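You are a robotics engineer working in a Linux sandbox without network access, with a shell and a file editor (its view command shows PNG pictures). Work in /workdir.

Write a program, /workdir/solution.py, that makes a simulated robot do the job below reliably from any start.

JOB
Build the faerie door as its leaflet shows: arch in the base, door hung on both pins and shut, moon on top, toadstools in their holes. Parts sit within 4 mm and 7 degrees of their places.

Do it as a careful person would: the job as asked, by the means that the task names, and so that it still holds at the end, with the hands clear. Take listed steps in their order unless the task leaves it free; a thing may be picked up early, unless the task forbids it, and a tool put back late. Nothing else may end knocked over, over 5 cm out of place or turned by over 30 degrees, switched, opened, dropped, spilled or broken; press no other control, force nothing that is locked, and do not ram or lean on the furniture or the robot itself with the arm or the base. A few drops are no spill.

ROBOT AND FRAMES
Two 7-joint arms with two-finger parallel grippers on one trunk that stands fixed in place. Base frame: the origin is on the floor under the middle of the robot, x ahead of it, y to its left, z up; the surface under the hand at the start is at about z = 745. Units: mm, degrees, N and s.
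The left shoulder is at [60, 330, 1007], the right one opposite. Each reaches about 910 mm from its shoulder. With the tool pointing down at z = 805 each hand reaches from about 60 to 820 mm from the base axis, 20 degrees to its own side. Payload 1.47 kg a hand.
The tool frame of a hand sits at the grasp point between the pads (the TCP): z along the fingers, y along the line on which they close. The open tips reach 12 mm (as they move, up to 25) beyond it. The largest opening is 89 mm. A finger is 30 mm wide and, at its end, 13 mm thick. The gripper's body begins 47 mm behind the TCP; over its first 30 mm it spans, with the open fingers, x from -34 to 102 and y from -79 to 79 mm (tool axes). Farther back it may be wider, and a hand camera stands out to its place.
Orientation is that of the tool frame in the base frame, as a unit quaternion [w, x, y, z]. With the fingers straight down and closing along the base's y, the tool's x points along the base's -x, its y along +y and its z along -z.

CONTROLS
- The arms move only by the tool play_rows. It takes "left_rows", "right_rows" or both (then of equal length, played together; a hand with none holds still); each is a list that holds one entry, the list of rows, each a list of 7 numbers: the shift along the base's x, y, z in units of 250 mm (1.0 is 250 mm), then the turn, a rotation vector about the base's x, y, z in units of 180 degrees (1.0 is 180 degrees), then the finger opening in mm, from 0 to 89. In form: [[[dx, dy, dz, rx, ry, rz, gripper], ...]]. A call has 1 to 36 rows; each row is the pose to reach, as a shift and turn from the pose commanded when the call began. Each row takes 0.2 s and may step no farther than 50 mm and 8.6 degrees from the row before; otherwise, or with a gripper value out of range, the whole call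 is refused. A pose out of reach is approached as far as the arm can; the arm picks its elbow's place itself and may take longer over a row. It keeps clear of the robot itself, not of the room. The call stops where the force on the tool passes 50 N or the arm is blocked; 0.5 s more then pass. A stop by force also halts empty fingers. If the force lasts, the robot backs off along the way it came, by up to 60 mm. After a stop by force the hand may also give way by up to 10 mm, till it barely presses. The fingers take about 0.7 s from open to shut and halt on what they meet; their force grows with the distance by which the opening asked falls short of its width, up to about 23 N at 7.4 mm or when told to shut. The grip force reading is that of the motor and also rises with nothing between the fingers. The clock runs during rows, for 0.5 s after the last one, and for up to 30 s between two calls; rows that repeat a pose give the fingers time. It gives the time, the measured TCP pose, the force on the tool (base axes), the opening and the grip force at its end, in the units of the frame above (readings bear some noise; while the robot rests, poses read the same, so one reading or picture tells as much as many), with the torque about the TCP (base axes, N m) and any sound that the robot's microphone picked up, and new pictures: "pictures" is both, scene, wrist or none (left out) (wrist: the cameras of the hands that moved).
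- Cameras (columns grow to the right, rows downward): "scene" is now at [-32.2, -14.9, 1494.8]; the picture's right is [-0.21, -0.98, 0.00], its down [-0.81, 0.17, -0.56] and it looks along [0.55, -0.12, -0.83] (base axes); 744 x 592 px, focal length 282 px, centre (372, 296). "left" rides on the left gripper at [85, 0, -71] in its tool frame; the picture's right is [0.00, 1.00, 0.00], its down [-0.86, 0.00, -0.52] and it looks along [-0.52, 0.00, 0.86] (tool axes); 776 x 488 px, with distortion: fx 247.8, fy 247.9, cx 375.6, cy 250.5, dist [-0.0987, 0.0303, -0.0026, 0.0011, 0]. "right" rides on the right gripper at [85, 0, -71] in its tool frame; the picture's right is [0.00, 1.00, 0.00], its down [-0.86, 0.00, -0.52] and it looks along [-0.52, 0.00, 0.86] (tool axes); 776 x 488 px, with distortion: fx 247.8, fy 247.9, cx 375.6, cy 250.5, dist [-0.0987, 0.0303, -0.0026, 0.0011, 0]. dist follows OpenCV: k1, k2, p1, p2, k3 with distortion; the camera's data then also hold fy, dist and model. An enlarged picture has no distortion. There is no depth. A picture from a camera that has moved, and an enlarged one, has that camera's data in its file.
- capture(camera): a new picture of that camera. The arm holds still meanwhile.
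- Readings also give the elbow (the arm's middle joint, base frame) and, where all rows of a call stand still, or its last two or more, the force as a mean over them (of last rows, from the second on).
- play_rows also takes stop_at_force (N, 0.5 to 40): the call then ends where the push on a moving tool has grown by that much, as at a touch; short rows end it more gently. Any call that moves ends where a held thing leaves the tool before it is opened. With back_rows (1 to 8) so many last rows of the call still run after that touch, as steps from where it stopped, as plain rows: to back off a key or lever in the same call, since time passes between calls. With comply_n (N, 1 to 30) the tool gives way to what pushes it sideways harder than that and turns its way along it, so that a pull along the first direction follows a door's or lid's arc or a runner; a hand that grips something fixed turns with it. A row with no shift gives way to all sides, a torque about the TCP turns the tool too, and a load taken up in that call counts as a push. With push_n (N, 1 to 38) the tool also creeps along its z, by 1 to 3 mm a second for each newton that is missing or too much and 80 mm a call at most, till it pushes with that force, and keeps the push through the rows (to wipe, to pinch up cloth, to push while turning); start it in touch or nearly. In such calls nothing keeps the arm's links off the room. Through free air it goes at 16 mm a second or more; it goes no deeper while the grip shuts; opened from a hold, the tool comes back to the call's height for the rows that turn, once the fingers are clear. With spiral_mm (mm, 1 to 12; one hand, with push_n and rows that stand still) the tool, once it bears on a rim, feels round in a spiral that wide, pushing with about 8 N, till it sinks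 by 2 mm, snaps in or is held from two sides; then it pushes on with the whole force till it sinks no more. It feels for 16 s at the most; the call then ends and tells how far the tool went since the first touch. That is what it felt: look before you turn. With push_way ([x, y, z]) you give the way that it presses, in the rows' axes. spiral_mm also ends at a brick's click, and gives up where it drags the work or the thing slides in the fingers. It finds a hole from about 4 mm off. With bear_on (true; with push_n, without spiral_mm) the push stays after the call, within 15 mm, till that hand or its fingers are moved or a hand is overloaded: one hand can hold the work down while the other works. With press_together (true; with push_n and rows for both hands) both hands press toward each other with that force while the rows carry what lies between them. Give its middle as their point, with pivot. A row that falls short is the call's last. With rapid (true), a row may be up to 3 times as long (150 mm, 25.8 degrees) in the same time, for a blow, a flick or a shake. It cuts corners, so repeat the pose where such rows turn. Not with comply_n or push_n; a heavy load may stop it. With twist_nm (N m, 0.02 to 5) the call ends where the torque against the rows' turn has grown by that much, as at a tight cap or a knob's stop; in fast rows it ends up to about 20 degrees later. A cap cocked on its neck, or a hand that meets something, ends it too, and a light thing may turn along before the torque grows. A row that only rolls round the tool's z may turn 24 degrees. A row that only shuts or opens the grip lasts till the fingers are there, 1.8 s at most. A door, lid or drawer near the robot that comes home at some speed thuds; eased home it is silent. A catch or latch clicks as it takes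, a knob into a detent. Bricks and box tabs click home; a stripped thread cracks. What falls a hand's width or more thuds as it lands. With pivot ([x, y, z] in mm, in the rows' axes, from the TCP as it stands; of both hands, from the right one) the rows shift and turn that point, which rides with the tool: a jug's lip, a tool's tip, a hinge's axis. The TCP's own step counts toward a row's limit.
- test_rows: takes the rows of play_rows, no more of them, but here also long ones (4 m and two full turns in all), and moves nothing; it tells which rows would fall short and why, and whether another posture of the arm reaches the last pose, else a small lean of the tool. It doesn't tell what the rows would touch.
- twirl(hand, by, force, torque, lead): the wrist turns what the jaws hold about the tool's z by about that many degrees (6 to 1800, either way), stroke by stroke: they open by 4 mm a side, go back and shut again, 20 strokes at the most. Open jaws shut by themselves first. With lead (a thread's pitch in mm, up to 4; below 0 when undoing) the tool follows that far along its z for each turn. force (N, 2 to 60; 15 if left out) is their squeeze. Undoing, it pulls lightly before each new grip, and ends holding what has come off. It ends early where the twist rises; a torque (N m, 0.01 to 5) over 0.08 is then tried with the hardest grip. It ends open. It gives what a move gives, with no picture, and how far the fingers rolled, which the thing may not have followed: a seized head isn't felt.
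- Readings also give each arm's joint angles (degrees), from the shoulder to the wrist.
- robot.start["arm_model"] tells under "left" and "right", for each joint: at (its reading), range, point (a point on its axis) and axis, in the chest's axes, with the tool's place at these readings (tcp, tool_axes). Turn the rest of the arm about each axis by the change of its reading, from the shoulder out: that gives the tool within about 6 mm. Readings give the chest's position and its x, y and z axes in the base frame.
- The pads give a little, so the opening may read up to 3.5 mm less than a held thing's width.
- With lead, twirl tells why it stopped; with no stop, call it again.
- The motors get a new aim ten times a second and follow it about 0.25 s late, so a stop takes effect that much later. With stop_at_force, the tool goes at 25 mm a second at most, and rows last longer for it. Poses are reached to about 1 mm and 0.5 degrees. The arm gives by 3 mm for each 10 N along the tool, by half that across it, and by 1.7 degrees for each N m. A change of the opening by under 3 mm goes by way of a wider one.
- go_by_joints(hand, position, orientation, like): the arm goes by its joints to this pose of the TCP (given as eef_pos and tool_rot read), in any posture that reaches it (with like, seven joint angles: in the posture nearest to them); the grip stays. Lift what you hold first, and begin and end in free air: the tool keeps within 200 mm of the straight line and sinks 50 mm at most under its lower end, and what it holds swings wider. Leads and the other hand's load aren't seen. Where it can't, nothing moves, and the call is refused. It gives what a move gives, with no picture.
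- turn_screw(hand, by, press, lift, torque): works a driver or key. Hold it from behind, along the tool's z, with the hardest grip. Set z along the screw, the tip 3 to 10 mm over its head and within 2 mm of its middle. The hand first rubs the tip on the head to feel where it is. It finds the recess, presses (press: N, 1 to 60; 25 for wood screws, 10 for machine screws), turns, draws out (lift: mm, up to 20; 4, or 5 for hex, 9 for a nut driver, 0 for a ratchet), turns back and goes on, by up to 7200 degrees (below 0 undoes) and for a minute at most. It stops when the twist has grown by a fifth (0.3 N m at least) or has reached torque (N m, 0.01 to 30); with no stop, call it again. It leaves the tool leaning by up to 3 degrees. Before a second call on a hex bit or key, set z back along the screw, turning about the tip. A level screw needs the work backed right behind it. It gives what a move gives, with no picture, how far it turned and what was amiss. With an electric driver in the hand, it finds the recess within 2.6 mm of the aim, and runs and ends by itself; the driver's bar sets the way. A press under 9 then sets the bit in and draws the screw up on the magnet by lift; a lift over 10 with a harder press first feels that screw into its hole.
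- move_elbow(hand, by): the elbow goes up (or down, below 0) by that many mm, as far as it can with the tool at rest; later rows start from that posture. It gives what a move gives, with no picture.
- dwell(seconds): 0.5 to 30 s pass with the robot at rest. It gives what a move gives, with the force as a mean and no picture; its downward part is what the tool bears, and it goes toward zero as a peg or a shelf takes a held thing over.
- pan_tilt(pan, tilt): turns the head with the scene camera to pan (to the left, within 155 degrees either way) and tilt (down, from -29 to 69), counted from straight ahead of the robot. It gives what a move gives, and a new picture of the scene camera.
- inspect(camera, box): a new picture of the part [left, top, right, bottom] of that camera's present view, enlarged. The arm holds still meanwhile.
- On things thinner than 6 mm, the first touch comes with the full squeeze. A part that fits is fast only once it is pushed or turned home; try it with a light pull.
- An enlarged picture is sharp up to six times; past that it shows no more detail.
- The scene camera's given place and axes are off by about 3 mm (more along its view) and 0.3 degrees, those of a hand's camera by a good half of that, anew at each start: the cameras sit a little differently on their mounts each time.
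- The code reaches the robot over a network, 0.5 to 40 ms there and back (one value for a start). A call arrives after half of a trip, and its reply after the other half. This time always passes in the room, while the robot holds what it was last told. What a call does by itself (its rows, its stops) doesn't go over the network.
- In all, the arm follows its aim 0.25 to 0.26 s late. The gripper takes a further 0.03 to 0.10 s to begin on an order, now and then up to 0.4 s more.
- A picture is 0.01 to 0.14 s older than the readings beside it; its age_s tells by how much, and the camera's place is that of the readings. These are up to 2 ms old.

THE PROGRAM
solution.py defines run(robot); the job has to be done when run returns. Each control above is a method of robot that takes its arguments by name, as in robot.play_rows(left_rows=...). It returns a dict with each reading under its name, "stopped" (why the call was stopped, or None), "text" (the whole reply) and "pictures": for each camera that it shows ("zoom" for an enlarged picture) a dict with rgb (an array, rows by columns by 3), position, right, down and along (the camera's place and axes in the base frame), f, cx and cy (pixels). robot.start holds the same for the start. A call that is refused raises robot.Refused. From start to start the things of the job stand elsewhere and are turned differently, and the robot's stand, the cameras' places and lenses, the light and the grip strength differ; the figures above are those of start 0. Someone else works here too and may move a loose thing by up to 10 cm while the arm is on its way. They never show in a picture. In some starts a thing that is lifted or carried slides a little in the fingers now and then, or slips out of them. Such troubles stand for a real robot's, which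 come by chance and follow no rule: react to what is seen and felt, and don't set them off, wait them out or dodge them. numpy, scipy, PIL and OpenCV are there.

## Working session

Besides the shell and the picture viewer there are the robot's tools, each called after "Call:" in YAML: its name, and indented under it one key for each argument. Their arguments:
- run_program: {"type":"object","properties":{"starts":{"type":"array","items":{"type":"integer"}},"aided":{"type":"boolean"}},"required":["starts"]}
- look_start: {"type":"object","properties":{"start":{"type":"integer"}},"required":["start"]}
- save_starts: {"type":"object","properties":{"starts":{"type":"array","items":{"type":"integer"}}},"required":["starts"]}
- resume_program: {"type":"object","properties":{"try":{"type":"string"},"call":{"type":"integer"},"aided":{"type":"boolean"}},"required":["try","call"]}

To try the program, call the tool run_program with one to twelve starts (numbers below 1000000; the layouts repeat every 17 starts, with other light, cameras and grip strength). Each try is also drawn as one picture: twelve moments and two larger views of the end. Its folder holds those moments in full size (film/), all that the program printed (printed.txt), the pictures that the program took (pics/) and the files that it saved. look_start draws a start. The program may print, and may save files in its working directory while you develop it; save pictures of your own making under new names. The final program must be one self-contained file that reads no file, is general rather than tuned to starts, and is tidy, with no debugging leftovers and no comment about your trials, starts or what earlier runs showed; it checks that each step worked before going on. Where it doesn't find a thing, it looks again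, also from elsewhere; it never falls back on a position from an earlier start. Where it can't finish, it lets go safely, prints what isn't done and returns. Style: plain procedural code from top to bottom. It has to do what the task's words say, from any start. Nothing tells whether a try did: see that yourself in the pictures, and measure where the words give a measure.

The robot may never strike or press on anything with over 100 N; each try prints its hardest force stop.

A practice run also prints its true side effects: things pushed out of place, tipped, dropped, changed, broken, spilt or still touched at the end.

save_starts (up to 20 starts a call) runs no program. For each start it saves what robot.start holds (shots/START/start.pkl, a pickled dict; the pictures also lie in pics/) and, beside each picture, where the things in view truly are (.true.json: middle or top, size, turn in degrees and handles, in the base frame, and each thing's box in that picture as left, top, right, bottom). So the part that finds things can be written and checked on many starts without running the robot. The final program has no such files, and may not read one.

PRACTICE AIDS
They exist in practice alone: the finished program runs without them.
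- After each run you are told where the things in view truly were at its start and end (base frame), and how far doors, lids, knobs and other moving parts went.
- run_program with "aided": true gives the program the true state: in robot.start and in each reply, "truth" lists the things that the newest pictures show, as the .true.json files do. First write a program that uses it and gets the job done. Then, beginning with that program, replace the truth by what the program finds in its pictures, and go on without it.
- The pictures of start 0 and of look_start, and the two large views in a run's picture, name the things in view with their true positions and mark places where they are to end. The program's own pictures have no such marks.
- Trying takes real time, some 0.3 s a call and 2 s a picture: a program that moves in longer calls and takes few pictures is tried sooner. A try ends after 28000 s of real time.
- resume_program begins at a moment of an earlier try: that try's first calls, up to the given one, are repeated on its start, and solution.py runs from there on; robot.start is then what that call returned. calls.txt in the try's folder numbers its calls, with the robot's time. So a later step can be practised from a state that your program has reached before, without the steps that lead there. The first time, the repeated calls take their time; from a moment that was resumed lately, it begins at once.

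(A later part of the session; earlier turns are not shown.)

Call:
run_program:
  starts: [18,21,22,24,28,33]
  aided: true

```text
start 18: the program ran to its end; ended at 874 s after 359 calls; force stops 0; side effects: none; picture: runs/028_start18/film.png
truly, at the start (base frame, mm): mossy base middle [437.0, -92.0, 768.0], turned -81.0 degrees; stone arch middle [490.0, 109.0, 835.0], turned -90.0 degrees; teal faerie door middle [382.0, 118.0, 810.0], turned -90.0 degrees; gold moon topper middle [247.0, -91.0, 763.0], turned 95.0 degrees; red toadstool middle [327.0, 129.0, 792.0], turned -171.0 degrees; purple toadstool middle [435.0, -266.0, 774.0], turned -134.0 degrees; faerie door project board middle [426.0, -20.0, 755.0], turned -90.0 degrees; purple t-shirt middle [431.0, -488.0, 783.0]; door leaflet middle [727.0, 261.0, 878.0], turned -84.0 degrees; laundry tray middle [427.0, -480.0, 772.0], turned -90.0 degrees; folded green t-shirt middle [407.0, 455.0, 776.0], turned -89.0 degrees; folded green t-shirt middle [417.0, 460.0, 755.0], turned -91.0 degrees
truly, at the end (base frame, mm): mossy base middle [437.0, -92.0, 768.0], turned -81.0 degrees; stone arch middle [461.0, -89.0, 848.0], turned -81.0 degrees; teal faerie door middle [450.0, -83.0, 842.0], turned -81.0 degrees; gold moon topper middle [468.0, -87.0, 938.0], turned -81.0 degrees; red toadstool middle [422.0, -164.0, 805.0], turned 136.0 degrees; purple toadstool middle [396.0, -24.0, 796.0], turned 28.0 degrees; folded green t-shirt middle [407.0, 455.0, 776.0], turned -89.0 degrees; folded green t-shirt middle [417.0, 460.0, 755.0], turned -91.0 degrees; purple t-shirt middle [431.0, -488.0, 783.0]; laundry tray middle [427.0, -480.0, 772.0], turned -90.0 degrees
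The faerie door is built.
calls 359 pics 116 clock 874.5 real 649

start 21: the program ran to its end; ended at 753 s after 325 calls; force stops 0; side effects: none; picture: runs/028_start21/film.png
truly, at the start (base frame, mm): mossy base middle [560.0, -49.0, 768.0], turned -9.0 degrees; stone arch middle [531.0, 184.0, 835.0], turned -90.0 degrees; teal faerie door middle [423.0, 192.0, 810.0], turned -90.0 degrees; gold moon topper middle [463.0, 115.0, 772.0], turned -39.0 degrees; red toadstool middle [462.0, -211.0, 783.0], turned -55.0 degrees; purple toadstool middle [292.0, -29.0, 774.0], turned -140.0 degrees; purple t-shirt middle [481.0, -438.0, 783.0]; laundry tray middle [477.0, -430.0, 772.0], turned -90.0 degrees; faerie door project board middle [468.0, 54.0, 755.0], turned -90.0 degrees
truly, at the end (base frame, mm): mossy base middle [560.0, -49.0, 768.0], turned -8.0 degrees; stone arch middle [564.0, -25.0, 848.0], turned -8.0 degrees; teal faerie door middle [555.0, -34.0, 842.0], turned -8.0 degrees; gold moon topper middle [565.0, -19.0, 938.0], turned 172.0 degrees; red toadstool middle [624.0, -85.0, 805.0], turned 142.0 degrees; purple toadstool middle [483.0, -67.0, 796.0], turned -153.0 degrees; folded green t-shirt middle [457.0, 505.0, 776.0], turned -89.0 degrees; purple t-shirt middle [481.0, -438.0, 783.0]; folded green t-shirt middle [467.0, 510.0, 755.0], turned -91.0 degrees; laundry tray middle [477.0, -430.0, 772.0], turned -90.0 degrees
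The faerie door is built.
calls 325 pics 114 clock 753.2 real 547

start 22: the program ran to its end; ended at 989 s after 412 calls; force stops 0; side effects: none; picture: runs/028_start22/film.png
truly, at the start (base frame, mm): mossy base middle [509.0, -199.0, 768.0], turned -44.0 degrees; stone arch middle [489.0, 83.0, 835.0], turned -90.0 degrees; teal faerie door middle [380.0, 91.0, 810.0], turned -90.0 degrees; gold moon topper middle [338.0, -303.0, 752.0], turned -138.0 degrees; red toadstool middle [261.0, 58.0, 783.0], turned -77.0 degrees; purple toadstool middle [442.0, -33.0, 783.0], turned -170.0 degrees; faerie door project board middle [424.0, -47.0, 755.0], turned -90.0 degrees; purple t-shirt middle [431.0, -538.0, 783.0]; door leaflet middle [693.0, 227.0, 878.0], turned -88.0 degrees; laundry tray middle [427.0, -530.0, 772.0], turned -90.0 degrees; folded green t-shirt middle [407.0, 405.0, 776.0], turned -89.0 degrees; folded green t-shirt middle [417.0, 410.0, 755.0], turned -91.0 degrees
truly, at the end (base frame, mm): mossy base middle [509.0, -199.0, 768.0], turned -44.0 degrees; stone arch middle [527.0, -181.0, 848.0], turned -44.0 degrees; teal faerie door middle [514.0, -183.0, 842.0], turned -44.0 degrees; gold moon topper middle [531.0, -177.0, 938.0], turned -43.0 degrees; red toadstool middle [539.0, -266.0, 805.0], turned 91.0 degrees; purple toadstool middle [436.0, -169.0, 796.0], turned -150.0 degrees; folded green t-shirt middle [407.0, 405.0, 776.0], turned -89.0 degrees; folded green t-shirt middle [417.0, 410.0, 755.0], turned -91.0 degrees; purple t-shirt middle [431.0, -538.0, 783.0]
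The faerie door is built.
calls 412 pics 135 clock 989.1 real 730

start 24: the program ran to its end; ended at 434 s after 220 calls; force stops 0; side effects: none; picture: runs/028_start24/film.png
truly, at the start (base frame, mm): mossy base middle [614.0, -78.0, 768.0], turned 91.0 degrees; stone arch middle [580.0, 140.0, 835.0], turned -90.0 degrees; teal faerie door middle [472.0, 148.0, 810.0], turned -90.0 degrees; gold moon topper middle [346.0, 112.0, 763.0], turned -75.0 degrees; red toadstool middle [479.0, 57.0, 792.0], turned 71.0 degrees; purple toadstool middle [378.0, -123.0, 783.0], turned -103.0 degrees; faerie door project board middle [517.0, 10.0, 755.0], turned -90.0 degrees; folded green t-shirt middle [507.0, 456.0, 776.0], turned -89.0 degrees; folded green t-shirt middle [517.0, 460.0, 755.0], turned -91.0 degrees; purple t-shirt middle [531.0, -488.0, 783.0]; laundry tray middle [527.0, -480.0, 772.0], turned -90.0 degrees; door leaflet middle [822.0, 100.0, 878.0], turned -91.0 degrees
truly, at the end (base frame, mm): mossy base middle [614.0, -78.0, 768.0], turned 91.0 degrees; stone arch middle [589.0, -79.0, 848.0], turned 91.0 degrees; teal faerie door middle [601.0, -86.0, 842.0], turned 91.0 degrees; gold moon topper middle [415.0, 179.0, 769.0], turned 179.0 degrees; red toadstool middle [479.0, 57.0, 792.0], turned 71.0 degrees; purple toadstool middle [378.0, -123.0, 783.0], turned -103.0 degrees; folded green t-shirt middle [507.0, 456.0, 776.0], turned -89.0 degrees; folded green t-shirt middle [517.0, 460.0, 755.0], turned -91.0 degrees; purple t-shirt middle [531.0, -488.0, 783.0]
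moon: the right arm did not get there (None)
moon: the right arm did not get there (None)
moon: the right arm did not get there (None)
moon: the right arm did not get there (None)
moon: the right arm did not get there (None)
moon: the right arm did not get there (None)
moon: the right arm did not get there (None)
moon: the right arm did not get there (None)
moon: the right arm did not get there (None)
moon: the right arm did not get there (None)
moon: the right arm did not get there (None)
moon: the right arm did not get there (None)
moon: the right arm did not get there (None)
moon: the right arm did not get there (None)
Not done: moon, red, purple
calls 220 pics 62 clock 434.2 real 316

start 28: the program ran to its end; ended at 1148 s after 547 calls; force stops 0; side effects: none; picture: runs/028_start28/film.png
truly, at the start (base frame, mm): mossy base middle [480.0, -65.0, 768.0], turned -134.0 degrees; stone arch middle [484.0, 213.0, 835.0], turned -92.0 degrees; teal faerie door middle [376.0, 225.0, 810.0], turned -92.0 degrees; gold moon topper middle [307.0, 163.0, 772.0], turned -128.0 degrees; red toadstool middle [322.0, -233.0, 783.0], turned 139.0 degrees; purple toadstool middle [408.0, 138.0, 783.0], turned 166.0 degrees; faerie door project board middle [416.0, 85.0, 755.0], turned -92.0 degrees; door leaflet middle [731.0, 200.0, 878.0], turned -89.0 degrees; purple t-shirt middle [431.0, -438.0, 783.0]; laundry tray middle [427.0, -430.0, 772.0], turned -90.0 degrees
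truly, at the end (base frame, mm): mossy base middle [480.0, -65.0, 768.0], turned -134.0 degrees; stone arch middle [498.0, -82.0, 848.0], turned -134.0 degrees; teal faerie door middle [496.0, -69.0, 842.0], turned -134.0 degrees; gold moon topper middle [504.0, -87.0, 938.0], turned -134.0 degrees; red toadstool middle [414.0, -96.0, 805.0], turned 141.0 degrees; purple toadstool middle [510.0, 8.0, 796.0], turned -130.0 degrees; purple t-shirt middle [431.0, -438.0, 783.0]; folded green t-shirt middle [407.0, 505.0, 776.0], turned -89.0 degrees; laundry tray middle [427.0, -430.0, 772.0], turned -90.0 degrees; folded green t-shirt middle [417.0, 510.0, 755.0], turned -91.0 degrees
door: the door left the fingers
door: the door left the fingers
door: the moon has slid too far in the fingers
The faerie door is built.
calls 547 pics 199 clock 1148.2 real 841

start 33: the program ran to its end; ended at 909 s after 399 calls; force stops 0; side effects: none; picture: runs/028_start33/film.png
truly, at the start (base frame, mm): mossy base middle [511.0, -66.0, 768.0], turned -172.0 degrees; stone arch middle [478.0, 102.0, 835.0], turned -90.0 degrees; teal faerie door middle [370.0, 111.0, 810.0], turned -90.0 degrees; gold moon topper middle [345.0, -332.0, 763.0], turned -19.0 degrees; red toadstool middle [302.0, -32.0, 792.0], turned 170.0 degrees; purple toadstool middle [236.0, -282.0, 774.0], turned 96.0 degrees; faerie door project board middle [414.0, -27.0, 755.0], turned -90.0 degrees; folded green t-shirt middle [407.0, 405.0, 776.0], turned -89.0 degrees; folded green t-shirt middle [417.0, 410.0, 755.0], turned -91.0 degrees; door leaflet middle [745.0, 173.0, 878.0], turned -90.0 degrees; purple t-shirt middle [431.0, -538.0, 783.0]
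truly, at the end (base frame, mm): mossy base middle [511.0, -66.0, 768.0], turned -172.0 degrees; stone arch middle [513.0, -90.0, 848.0], turned -172.0 degrees; teal faerie door middle [519.0, -78.0, 842.0], turned -172.0 degrees; gold moon topper middle [515.0, -97.0, 938.0], turned 7.0 degrees; red toadstool middle [439.0, -49.0, 805.0], turned -107.0 degrees; purple toadstool middle [579.0, -26.0, 796.0], turned 172.0 degrees; folded green t-shirt middle [407.0, 405.0, 776.0], turned -89.0 degrees; folded green t-shirt middle [417.0, 410.0, 755.0], turned -91.0 degrees; purple t-shirt middle [431.0, -538.0, 783.0]
The faerie door is built.
calls 399 pics 129 clock 908.9 real 667
```

```bash
cd /workdir; ls runs | tail -20; cat runs/028_start24/log.txt | tail -120
```

```text
026_start61
026_start62
026_start63
026_start64
027_start65
027_start66
027_start67
027_start68
027_start69
027_start70
027_start71
027_start72
027_start73
027_start74
028_start18
028_start21
028_start22
028_start24
028_start28
028_start33
150  232s    measure arch [#54,#55] <582.4,-79.5,767.4 yaw91.1 z(0.001,0.003,1.00)> sure 0.72 moved [2.3 0.5] ERR[-0.2 -0.1  0.3] tilt0.2/0 yaw0.1
150  232s    measure door [#54,#55] <595.9,-79.7,785.0 yaw90.4 z(-0.006,0.019,1.00)> sure 0.81 moved [1.3 1.2] ERR[-0.4 -0.6 -0.3] tilt1.2/1 yaw-0.6
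150  232s    measure door [#54,#55] <595.8,-79.7,784.9 yaw-89.6 z(-0.006,0.019,1.00)> sure 0.70 moved [1.3 1.3] ERR[-10.6  15.3  -0.8] tilt1.2/1 yaw179.4
150  232s   locate -> True
150  232s   door_angle -> 0.70 (0.0s)
150  232s  fit_part -> True
150  232s  locate moon 
151  234s   play r 20 <349.4,124.8,873.0 yaw90.0 z(-0.000,-0.259,-0.97)> e [ 1.5 -1.1 -1.7] 0.1 F [-0.5  0.   0.5] w 88.6 q [ 44  30  20  92 -17  74 -20]   
153  238s   play r 21 <361.3,106.8,873.0 yaw-0.0 z(-0.259,0.000,-0.97)> e [0.  1.2 2.5] 0.5 F [-0.5  0.1 -0.3] w 88.6 q [ 42  24  10 100   8  65  48]   
154  238s   measure moon [#56,#57] <345.6,111.9,745.0 yaw104.8 z(0.015,-0.002,1.00)> sure 0.66 moved [3.7 3.2] ERR[-0.1 -0.2 -0. ] tilt0.9/0 yaw179.8
154  238s  locate -> True
154  240s  plan_move moon -> [right,grasp(0, 10, 180)c15<8.9,0.0,28.5 yaw0.0 z(-0.174,0.000,-0.98)>,goal(board<-170.0,-85.1,17.2 yaw90.0 z(-0.000,-0.914,0.41)>)] (1.2s)
154  240s  take right moon grasp(0, 10, 180)c15<8.9,0.0,28.5 yaw0.0 z(-0.174,0.000,-0.98)> 
155  242s   play r 22 <342.2,129.4,827.0 yaw104.9 z(0.029,-0.166,-0.99)> e [-0.9 -1.3 -0.4] 0.5 F [ 0.2 -0.3 -0.1] w 27.8 q [ 43  30  21 102 -19  60 -32]   
156  243s   measure moon [#58] <346.1,111.2,745.0 yaw104.5 z(0.015,-0.002,1.00)> sure 0.79 moved [0.8 0.3] ERR[ 0.4 -0.8 -0. ] tilt0.9/0 yaw179.5
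157  243s   play r 1 <343.1,127.1,817.1 yaw104.7 z(0.029,-0.166,-0.99)> e [ 0.4 -0.7 -0.4] 0.3 F [-0.3  1.   0.8] w 27.8 q [ 42  30  20 103 -19  58 -32]   
158  244s   play r 1 <343.1,127.1,817.1 yaw104.7 z(0.029,-0.166,-0.99)> e [-0.7  0.2  0.8] 0.3 F [0.8 0.4 0.2] w 27.8 q [ 43  30  20 103 -19  58 -32]   
159  244s   play r 1 <343.1,127.1,817.1 yaw104.7 z(0.029,-0.166,-0.99)> e [ 0.4 -0.4 -0.9] 0.4 F [-0.5 -0.7 -0.6] w 27.8 q [ 43  31  20 102 -19  59 -32]   
160  245s   play r 11 <344.4,119.8,773.5 yaw104.7 z(0.029,-0.166,-0.99)> e [0.9 1.2 0.2] 0.5 F [ 0.5 -0.4 -0.4] w 27.8 q [ 43  34  19 105 -21  52 -30] 4  
161  246s   play r 1 <344.4,119.8,773.5 yaw104.7 z(0.029,-0.166,-0.99)> e [ 0.4 -0.1  0. ] 0.3 F [ 0.4 -0.5 -0.6] w 27.8 q [ 43  34  19 105 -21  52 -31] 4  
162  247s   play r 6 <344.8,119.7,773.5 yaw104.8 z(0.025,-0.163,-0.99)> e [-0.5 -0.2 -0.2] 0.0 F [-0.7  0.1  0. ] w 14.0 q [ 43  34  19 105 -21  52 -31]   
163  249s   play r 11 <344.3,119.5,798.3 yaw104.8 z(0.025,-0.163,-0.99)> e [-0.4  0.   0.3] 0.0 F [ 0.7 -0.4  0.8] w 14.0 q [ 42  31  20 105 -20  55 -32]   
163  249s  put right goal(board<-170.0,-85.1,17.2 yaw90.0 z(-0.000,-0.914,0.41)>) 
165  259s   play r 47 <409.5,179.4,803.6 yaw0.4 z(0.829,0.005,-0.56)> e [-1.   0.7  1.2] 0.2 F [ 0.5 -0.2 -0.8] w 14.0 q [ 83  38 -16 107 -76  44 132]   
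166  260s   measure board [#59] <517.7,9.4,744.9 yaw-89.9 z(0.000,0.000,1.00)> sure 0.42 moved [0.7 0.3] ERR[ 0.7 -0.6  0.4] tilt0.0/0 yaw0.1
166  260s   measure board [#59] <517.7,9.4,744.9 yaw-89.9 z(0.000,0.000,1.00)> sure 0.42 moved [0.7 0.3] ERR[ 0.7 -0.6  0.4] tilt0.0/0 yaw0.1
166  260s   line_up right goal(board<-170.0,-85.1,17.2 yaw90.0 z(-0.000,-0.914,0.41)>) 
169  262s    hold moon #60 [0.42, 0.39] shift [ 0.9  0.1 -0.2] turn [-0.2 -2.   0.4] [0.57, 0.3, 0.27, 0.58] ERR[ 1.  -0.9  1.2] tilt64.1/66 yaw178.6
170  264s    play r 6 <409.1,179.3,783.8 yaw0.8 z(0.848,0.004,-0.53)> e [ 0.7  1.  -0.5] 0.4 F [ 1.2 -0.8 -0.2] w 14.0 q [ 85  42 -19 105 -77  44 136] 5  
171  264s    play r 1 <409.1,179.3,783.8 yaw0.8 z(0.848,0.004,-0.53)> e [ 0.4 -0.2 -0.6] 0.3 F [ 0.5 -0.4  0. ] w 14.0 q [ 85  41 -18 106 -77  43 136] 5  
171  264s   lower right goal(board<-170.0,-85.1,17.2 yaw90.0 z(-0.000,-0.914,0.41)>) False 
172  266s    play r 4 <409.1,179.3,777.3 yaw0.8 z(0.848,0.004,-0.53)> e [-0.2  0.5  3.7] 0.4 F [-0.9  0.1  0.4] w 14.0 q [ 85  42 -18 105 -76  44 135] 3 ose now lies on the row's line, as far along as the tool got 
172  266s   lower -> True
172  266s   let_go right 
173  266s    play r 6 <408.9,179.8,781.0 yaw1.1 z(0.846,-0.001,-0.53)> e [-0.2 -1.   0.1] 0.0 F [ 0.5  1.1 -0.5] w 27.8 q [ 85  42 -18 105 -76  44 136]   
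174  268s    play r 10 <363.0,179.9,810.0 yaw1.1 z(0.846,-0.001,-0.53)> e [-0.2  1.5  0.3] 0.0 F [0.5 0.7 0.2] w 27.8 q [ 89  36 -16 109 -73  49 134]   
174  268s  locate moon 
175  269s   play r 29 <414.2,164.7,879.1 yaw-90.0 z(0.000,0.259,-0.97)> e [-51.   16.5 -45.5] 111.0 F [ 0.8 -0.1  0.6] w 88.7 q [ 89  32 -16 110 -73  50 132]   
175  269s   !! locate the right arm did not get there (None)
175  269s  wedge failed the right arm did not get there (None)
175  269s  recover 
176  270s   play r 13 <337.8,181.1,1029.6 yaw0.9 z(0.846,0.002,-0.53)> e [  25.4    0.3 -196. ] 0.0 F [0.2 0.2 0.4] w 88.7 q [ 89  33 -16 110 -73  50 132]   
176  270s  fit_part moon 
176  270s   locate moon 
178  272s    play r 56 <432.3,176.6,879.1 yaw-0.0 z(-0.259,0.000,-0.97)> e [-76.   -6.9 -22.1] 72.8 F [ 0.1  0.1 -0.2] w 88.7 q [ 89  28 -16 114 -72  51 130]   
178  272s    !! locate the right arm did not get there (None)
178  272s   recover 
179  272s    play r 11 <330.9,169.6,1013.0 yaw0.9 z(0.846,0.002,-0.53)> e [  25.4    0.1 -156. ] 0.0 F [-1.2  0.1 -1.1] w 88.7 q [ 89  28 -16 114 -72  51 130]   
179  272s   locate moon 
181  274s    play r 54 <432.3,176.6,879.1 yaw-0.0 z(-0.259,0.000,-0.97)> e [-76.2  -6.9 -21. ] 72.8 F [-0.7  0.3  0.1] w 88.7 q [ 89  27 -16 114 -72  51 130]   
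181  274s    !! locate the right arm did not get there (None)
181  274s   recover 
182  275s    play r 11 <330.7,169.6,1014.1 yaw0.9 z(0.846,0.002,-0.53)> e [  25.4    0.2 -156. ] 0.0 F [0.2 0.7 0.6] w 88.7 q [ 89  27 -16 114 -72  51 130]   
182  275s   locate moon 
184  277s    play r 54 <432.3,176.6,879.1 yaw-0.0 z(-0.259,0.000,-0.97)> e [-76.2  -6.9 -21. ] 72.8 F [0.4 0.1 0. ] w 88.7 q [ 89  27 -16 114 -72  51 130]   
184  277s    !! locate the right arm did not get there (None)
184  277s   recover 
185  277s    play r 11 <330.7,169.6,1014.1 yaw0.9 z(0.846,0.002,-0.53)> e [  25.4    0.2 -156. ] 0.0 F [-0.3  0.7 -0.7] w 88.7 q [ 89  27 -16 114 -72  51 130]   
185  277s   locate moon 
187  279s    play r 54 <432.3,176.6,879.1 yaw-0.0 z(-0.259,0.000,-0.97)> e [-76.2  -6.8 -21. ] 72.8 F [ 0.2  1.3 -0.3] w 88.7 q [ 89  27 -16 114 -72  51 130]   
187  279s    !! locate the right arm did not get there (None)
187  279s   recover 
188  280s    play r 11 <330.7,169.7,1014.1 yaw0.9 z(0.846,0.002,-0.53)> e [  25.4    0.1 -156. ] 0.0 F [ 0.2  0.4 -1.3] w 88.7 q [ 89  27 -16 114 -72  51 130]   
188  280s   locate moon 
190  282s    play r 54 <432.3,176.6,879.1 yaw-0.0 z(-0.259,0.000,-0.97)> e [-76.2  -6.8 -21. ] 72.8 F [-0.2  0.4  0. ] w 88.7 q [ 89  27 -16 114 -72  51 130]   
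190  282s    !! locate the right arm did not get there (None)
190  282s   recover 
191  282s    play r 11 <330.7,169.7,1014.1 yaw0.9 z(0.846,0.002,-0.53)> e [  25.4    0.1 -156. ] 0.0 F [ 0.1 -0.4  0. ] w 88.7 q [ 89  27 -16 114 -72  51 130]   
191  282s   locate moon 
193  285s    play r 54 <432.3,176.6,879.1 yaw-0.0 z(-0.259,0.000,-0.97)> e [-76.2  -6.8 -21. ] 72.8 F [-0.1  0.  -0.2] w 88.7 q [ 89  27 -16 114 -72  51 130]   
193  285s    !! locate the right arm did not get there (None)
193  285s   recover 
194  286s    play r 11 <330.7,169.7,1014.1 yaw0.9 z(0.846,0.002,-0.53)> e [  25.4    0.1 -156. ] 0.0 F [ 0.8 -0.1  0. ] w 88.7 q [ 89  27 -16 114 -72  51 130]   
194  286s   locate moon 
196  289s    play r 54 <432.3,176.6,879.1 yaw-0.0 z(-0.259,0.000,-0.97)> e [-76.2  -6.8 -21. ] 72.8 F [ 0.  -0.1 -0.3] w 88.7 q [ 89  27 -16 114 -72  51 130]   
196  289s    !! locate the right arm did not get there (None)
196  289s   recover 
197  289s    play r 11 <330.7,169.7,1014.1 yaw0.9 z(0.846,0.002,-0.53)> e [  25.4    0.1 -156. ] 0.0 F [ 0.5 -0.6 -0.4] w 88.7 q [ 89  27 -16 114 -72  51 130]   
197  289s   locate moon 
199  292s    play r 54 <432.3,176.6,879.1 yaw-0.0 z(-0.259,0.000,-0.97)> e [-76.2  -6.8 -21. ] 72.8 F [-0.5  0.2  0. ] w 88.7 q [ 89  27 -16 114 -72  51 130]   
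199  292s    !! locate the right arm did not get there (None)
199  292s   recover 
200  293s    play r 11 <330.7,169.7,1014.1 yaw0.9 z(0.846,0.002,-0.53)> e [  25.4    0.1 -156. ] 0.0 F [-0.3  0.2 -0.6] w 88.7 q [ 89  27 -16 114 -72  51 130]   
200  293s   locate moon 
202  296s    play r 54 <432.3,176.6,879.1 yaw-0.0 z(-0.259,0.000,-0.97)> e [-76.2  -6.8 -21. ] 72.8 F [ 0.3  0.1 -0.7] w 88.7 q [ 89  27 -16 114 -72  51 130]   
202  296s    !! locate the right arm did not get there (None)
202  296s   recover 
203  297s    play r 11 <330.7,169.7,1014.1 yaw0.9 z(0.846,0.002,-0.53)> e [  25.4    0.1 -156. ] 0.0 F [ 0.2  0.1 -0.1] w 88.7 q [ 89  27 -16 114 -72  51 130]   
203  297s   locate moon 
205  299s    play r 54 <432.3,176.6,879.1 yaw-0.0 z(-0.259,0.000,-0.97)> e [-76.2  -6.8 -21. ] 72.8 F [ 0.2 -0.2 -1. ] w 88.7 q [ 89  27 -16 114 -72  51 130]   
205  299s    !! locate the right arm did not get there (None)
205  299s   recover 
206  300s    play r 11 <330.7,169.7,1014.1 yaw0.9 z(0.846,0.002,-0.53)> e [  25.4    0.1 -156. ] 0.0 F [0.6 0.7 0. ] w 88.7 q [ 89  27 -16 114 -72  51 130]   
206  300s   locate moon 
208  303s    play r 54 <432.3,176.6,879.1 yaw-0.0 z(-0.259,0.000,-0.97)> e [-76.2  -6.8 -21. ] 72.8 F [ 0.2  0.2 -0.2] w 88.7 q [ 89  27 -16 114 -72  51 130]   
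208  303s    !! locate the right arm did not get there (None)
208  303s   recover 
209  303s    play r 11 <330.7,169.7,1014.1 yaw0.9 z(0.846,0.002,-0.53)> e [  25.4    0.1 -156. ] 0.0 F [-0.5  0.3 -0.5] w 88.7 q [ 89  27 -16 114 -72  51 130]   
209  303s   locate moon 
211  306s    play r 54 <432.3,176.6,879.1 yaw-0.0 z(-0.259,0.000,-0.97)> e [-76.2  -6.8 -21. ] 72.8 F [ 0.   0.4 -0.6] w 88.7 q [ 89  27 -16 114 -72  51 130]   
211  306s    !! locate the right arm did not get there (None)
211  306s   recover 
212  306s    play r 11 <330.7,169.7,1014.1 yaw0.9 z(0.846,0.002,-0.53)> e [  25.4    0.1 -156. ] 0.0 F [ 0.8 -0.3  0.4] w 88.7 q [ 89  27 -16 114 -72  51 130]   
212  306s   locate moon 
214  309s    play r 54 <432.3,176.6,879.1 yaw-0.0 z(-0.259,0.000,-0.97)> e [-76.2  -6.8 -21. ] 72.8 F [-0.5  0.2  0.9] w 88.7 q [ 89  27 -16 114 -72  51 130]   
214  309s    !! locate the right arm did not get there (None)
214  309s   recover 
215  310s    play r 11 <330.7,169.7,1014.1 yaw0.9 z(0.846,0.002,-0.53)> e [  25.4    0.1 -156. ] 0.0 F [ 0.3  0.6 -0.1] w 88.7 q [ 89  27 -16 114 -72  51 130]   
215  310s   locate moon 
217  313s    play r 54 <432.3,176.6,879.1 yaw-0.0 z(-0.259,0.000,-0.97)> e [-76.2  -6.8 -21. ] 72.8 F [ 0.5 -0.3  0.1] w 88.7 q [ 89  27 -16 114 -72  51 130]   
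217  313s    !! locate the right arm did not get there (None)
217  313s   recover 
218  313s    play r 11 <330.7,169.7,1014.1 yaw0.9 z(0.846,0.002,-0.53)> e [  25.4    0.1 -156. ] 0.0 F [ 0.6  0.2 -0.1] w 88.7 q [ 89  27 -16 114 -72  51 130]   
218  313s  fit_part -> False
219  314s  play r 11 <330.7,169.7,1014.1 yaw0.9 z(0.846,0.002,-0.53)> e [  25.4    0.1 -156. ] 0.0 F [-0.4 -0.5  1.1] w 88.7 q [ 89  27 -16 114 -72  51 130]   
220  316s  END arch <-0.9,32.7,13.1 yaw-0.3 z(0.003,-0.001,1.00)>
220  316s  END door <-0.6,-13.4,17.6 yaw-0.7 z(0.017,0.007,1.00)>
220  316s  END moon <262.0,145.1,-3.6 yaw-91.0 z(0.021,0.912,0.41)>
220  316s  END red <137.4,136.4,-0.8 yaw-34.3 z(0.021,-0.069,1.00)>
220  316s  END purple <-37.7,232.9,-0.0 yaw-133.5 z(-0.037,0.072,1.00)>
```

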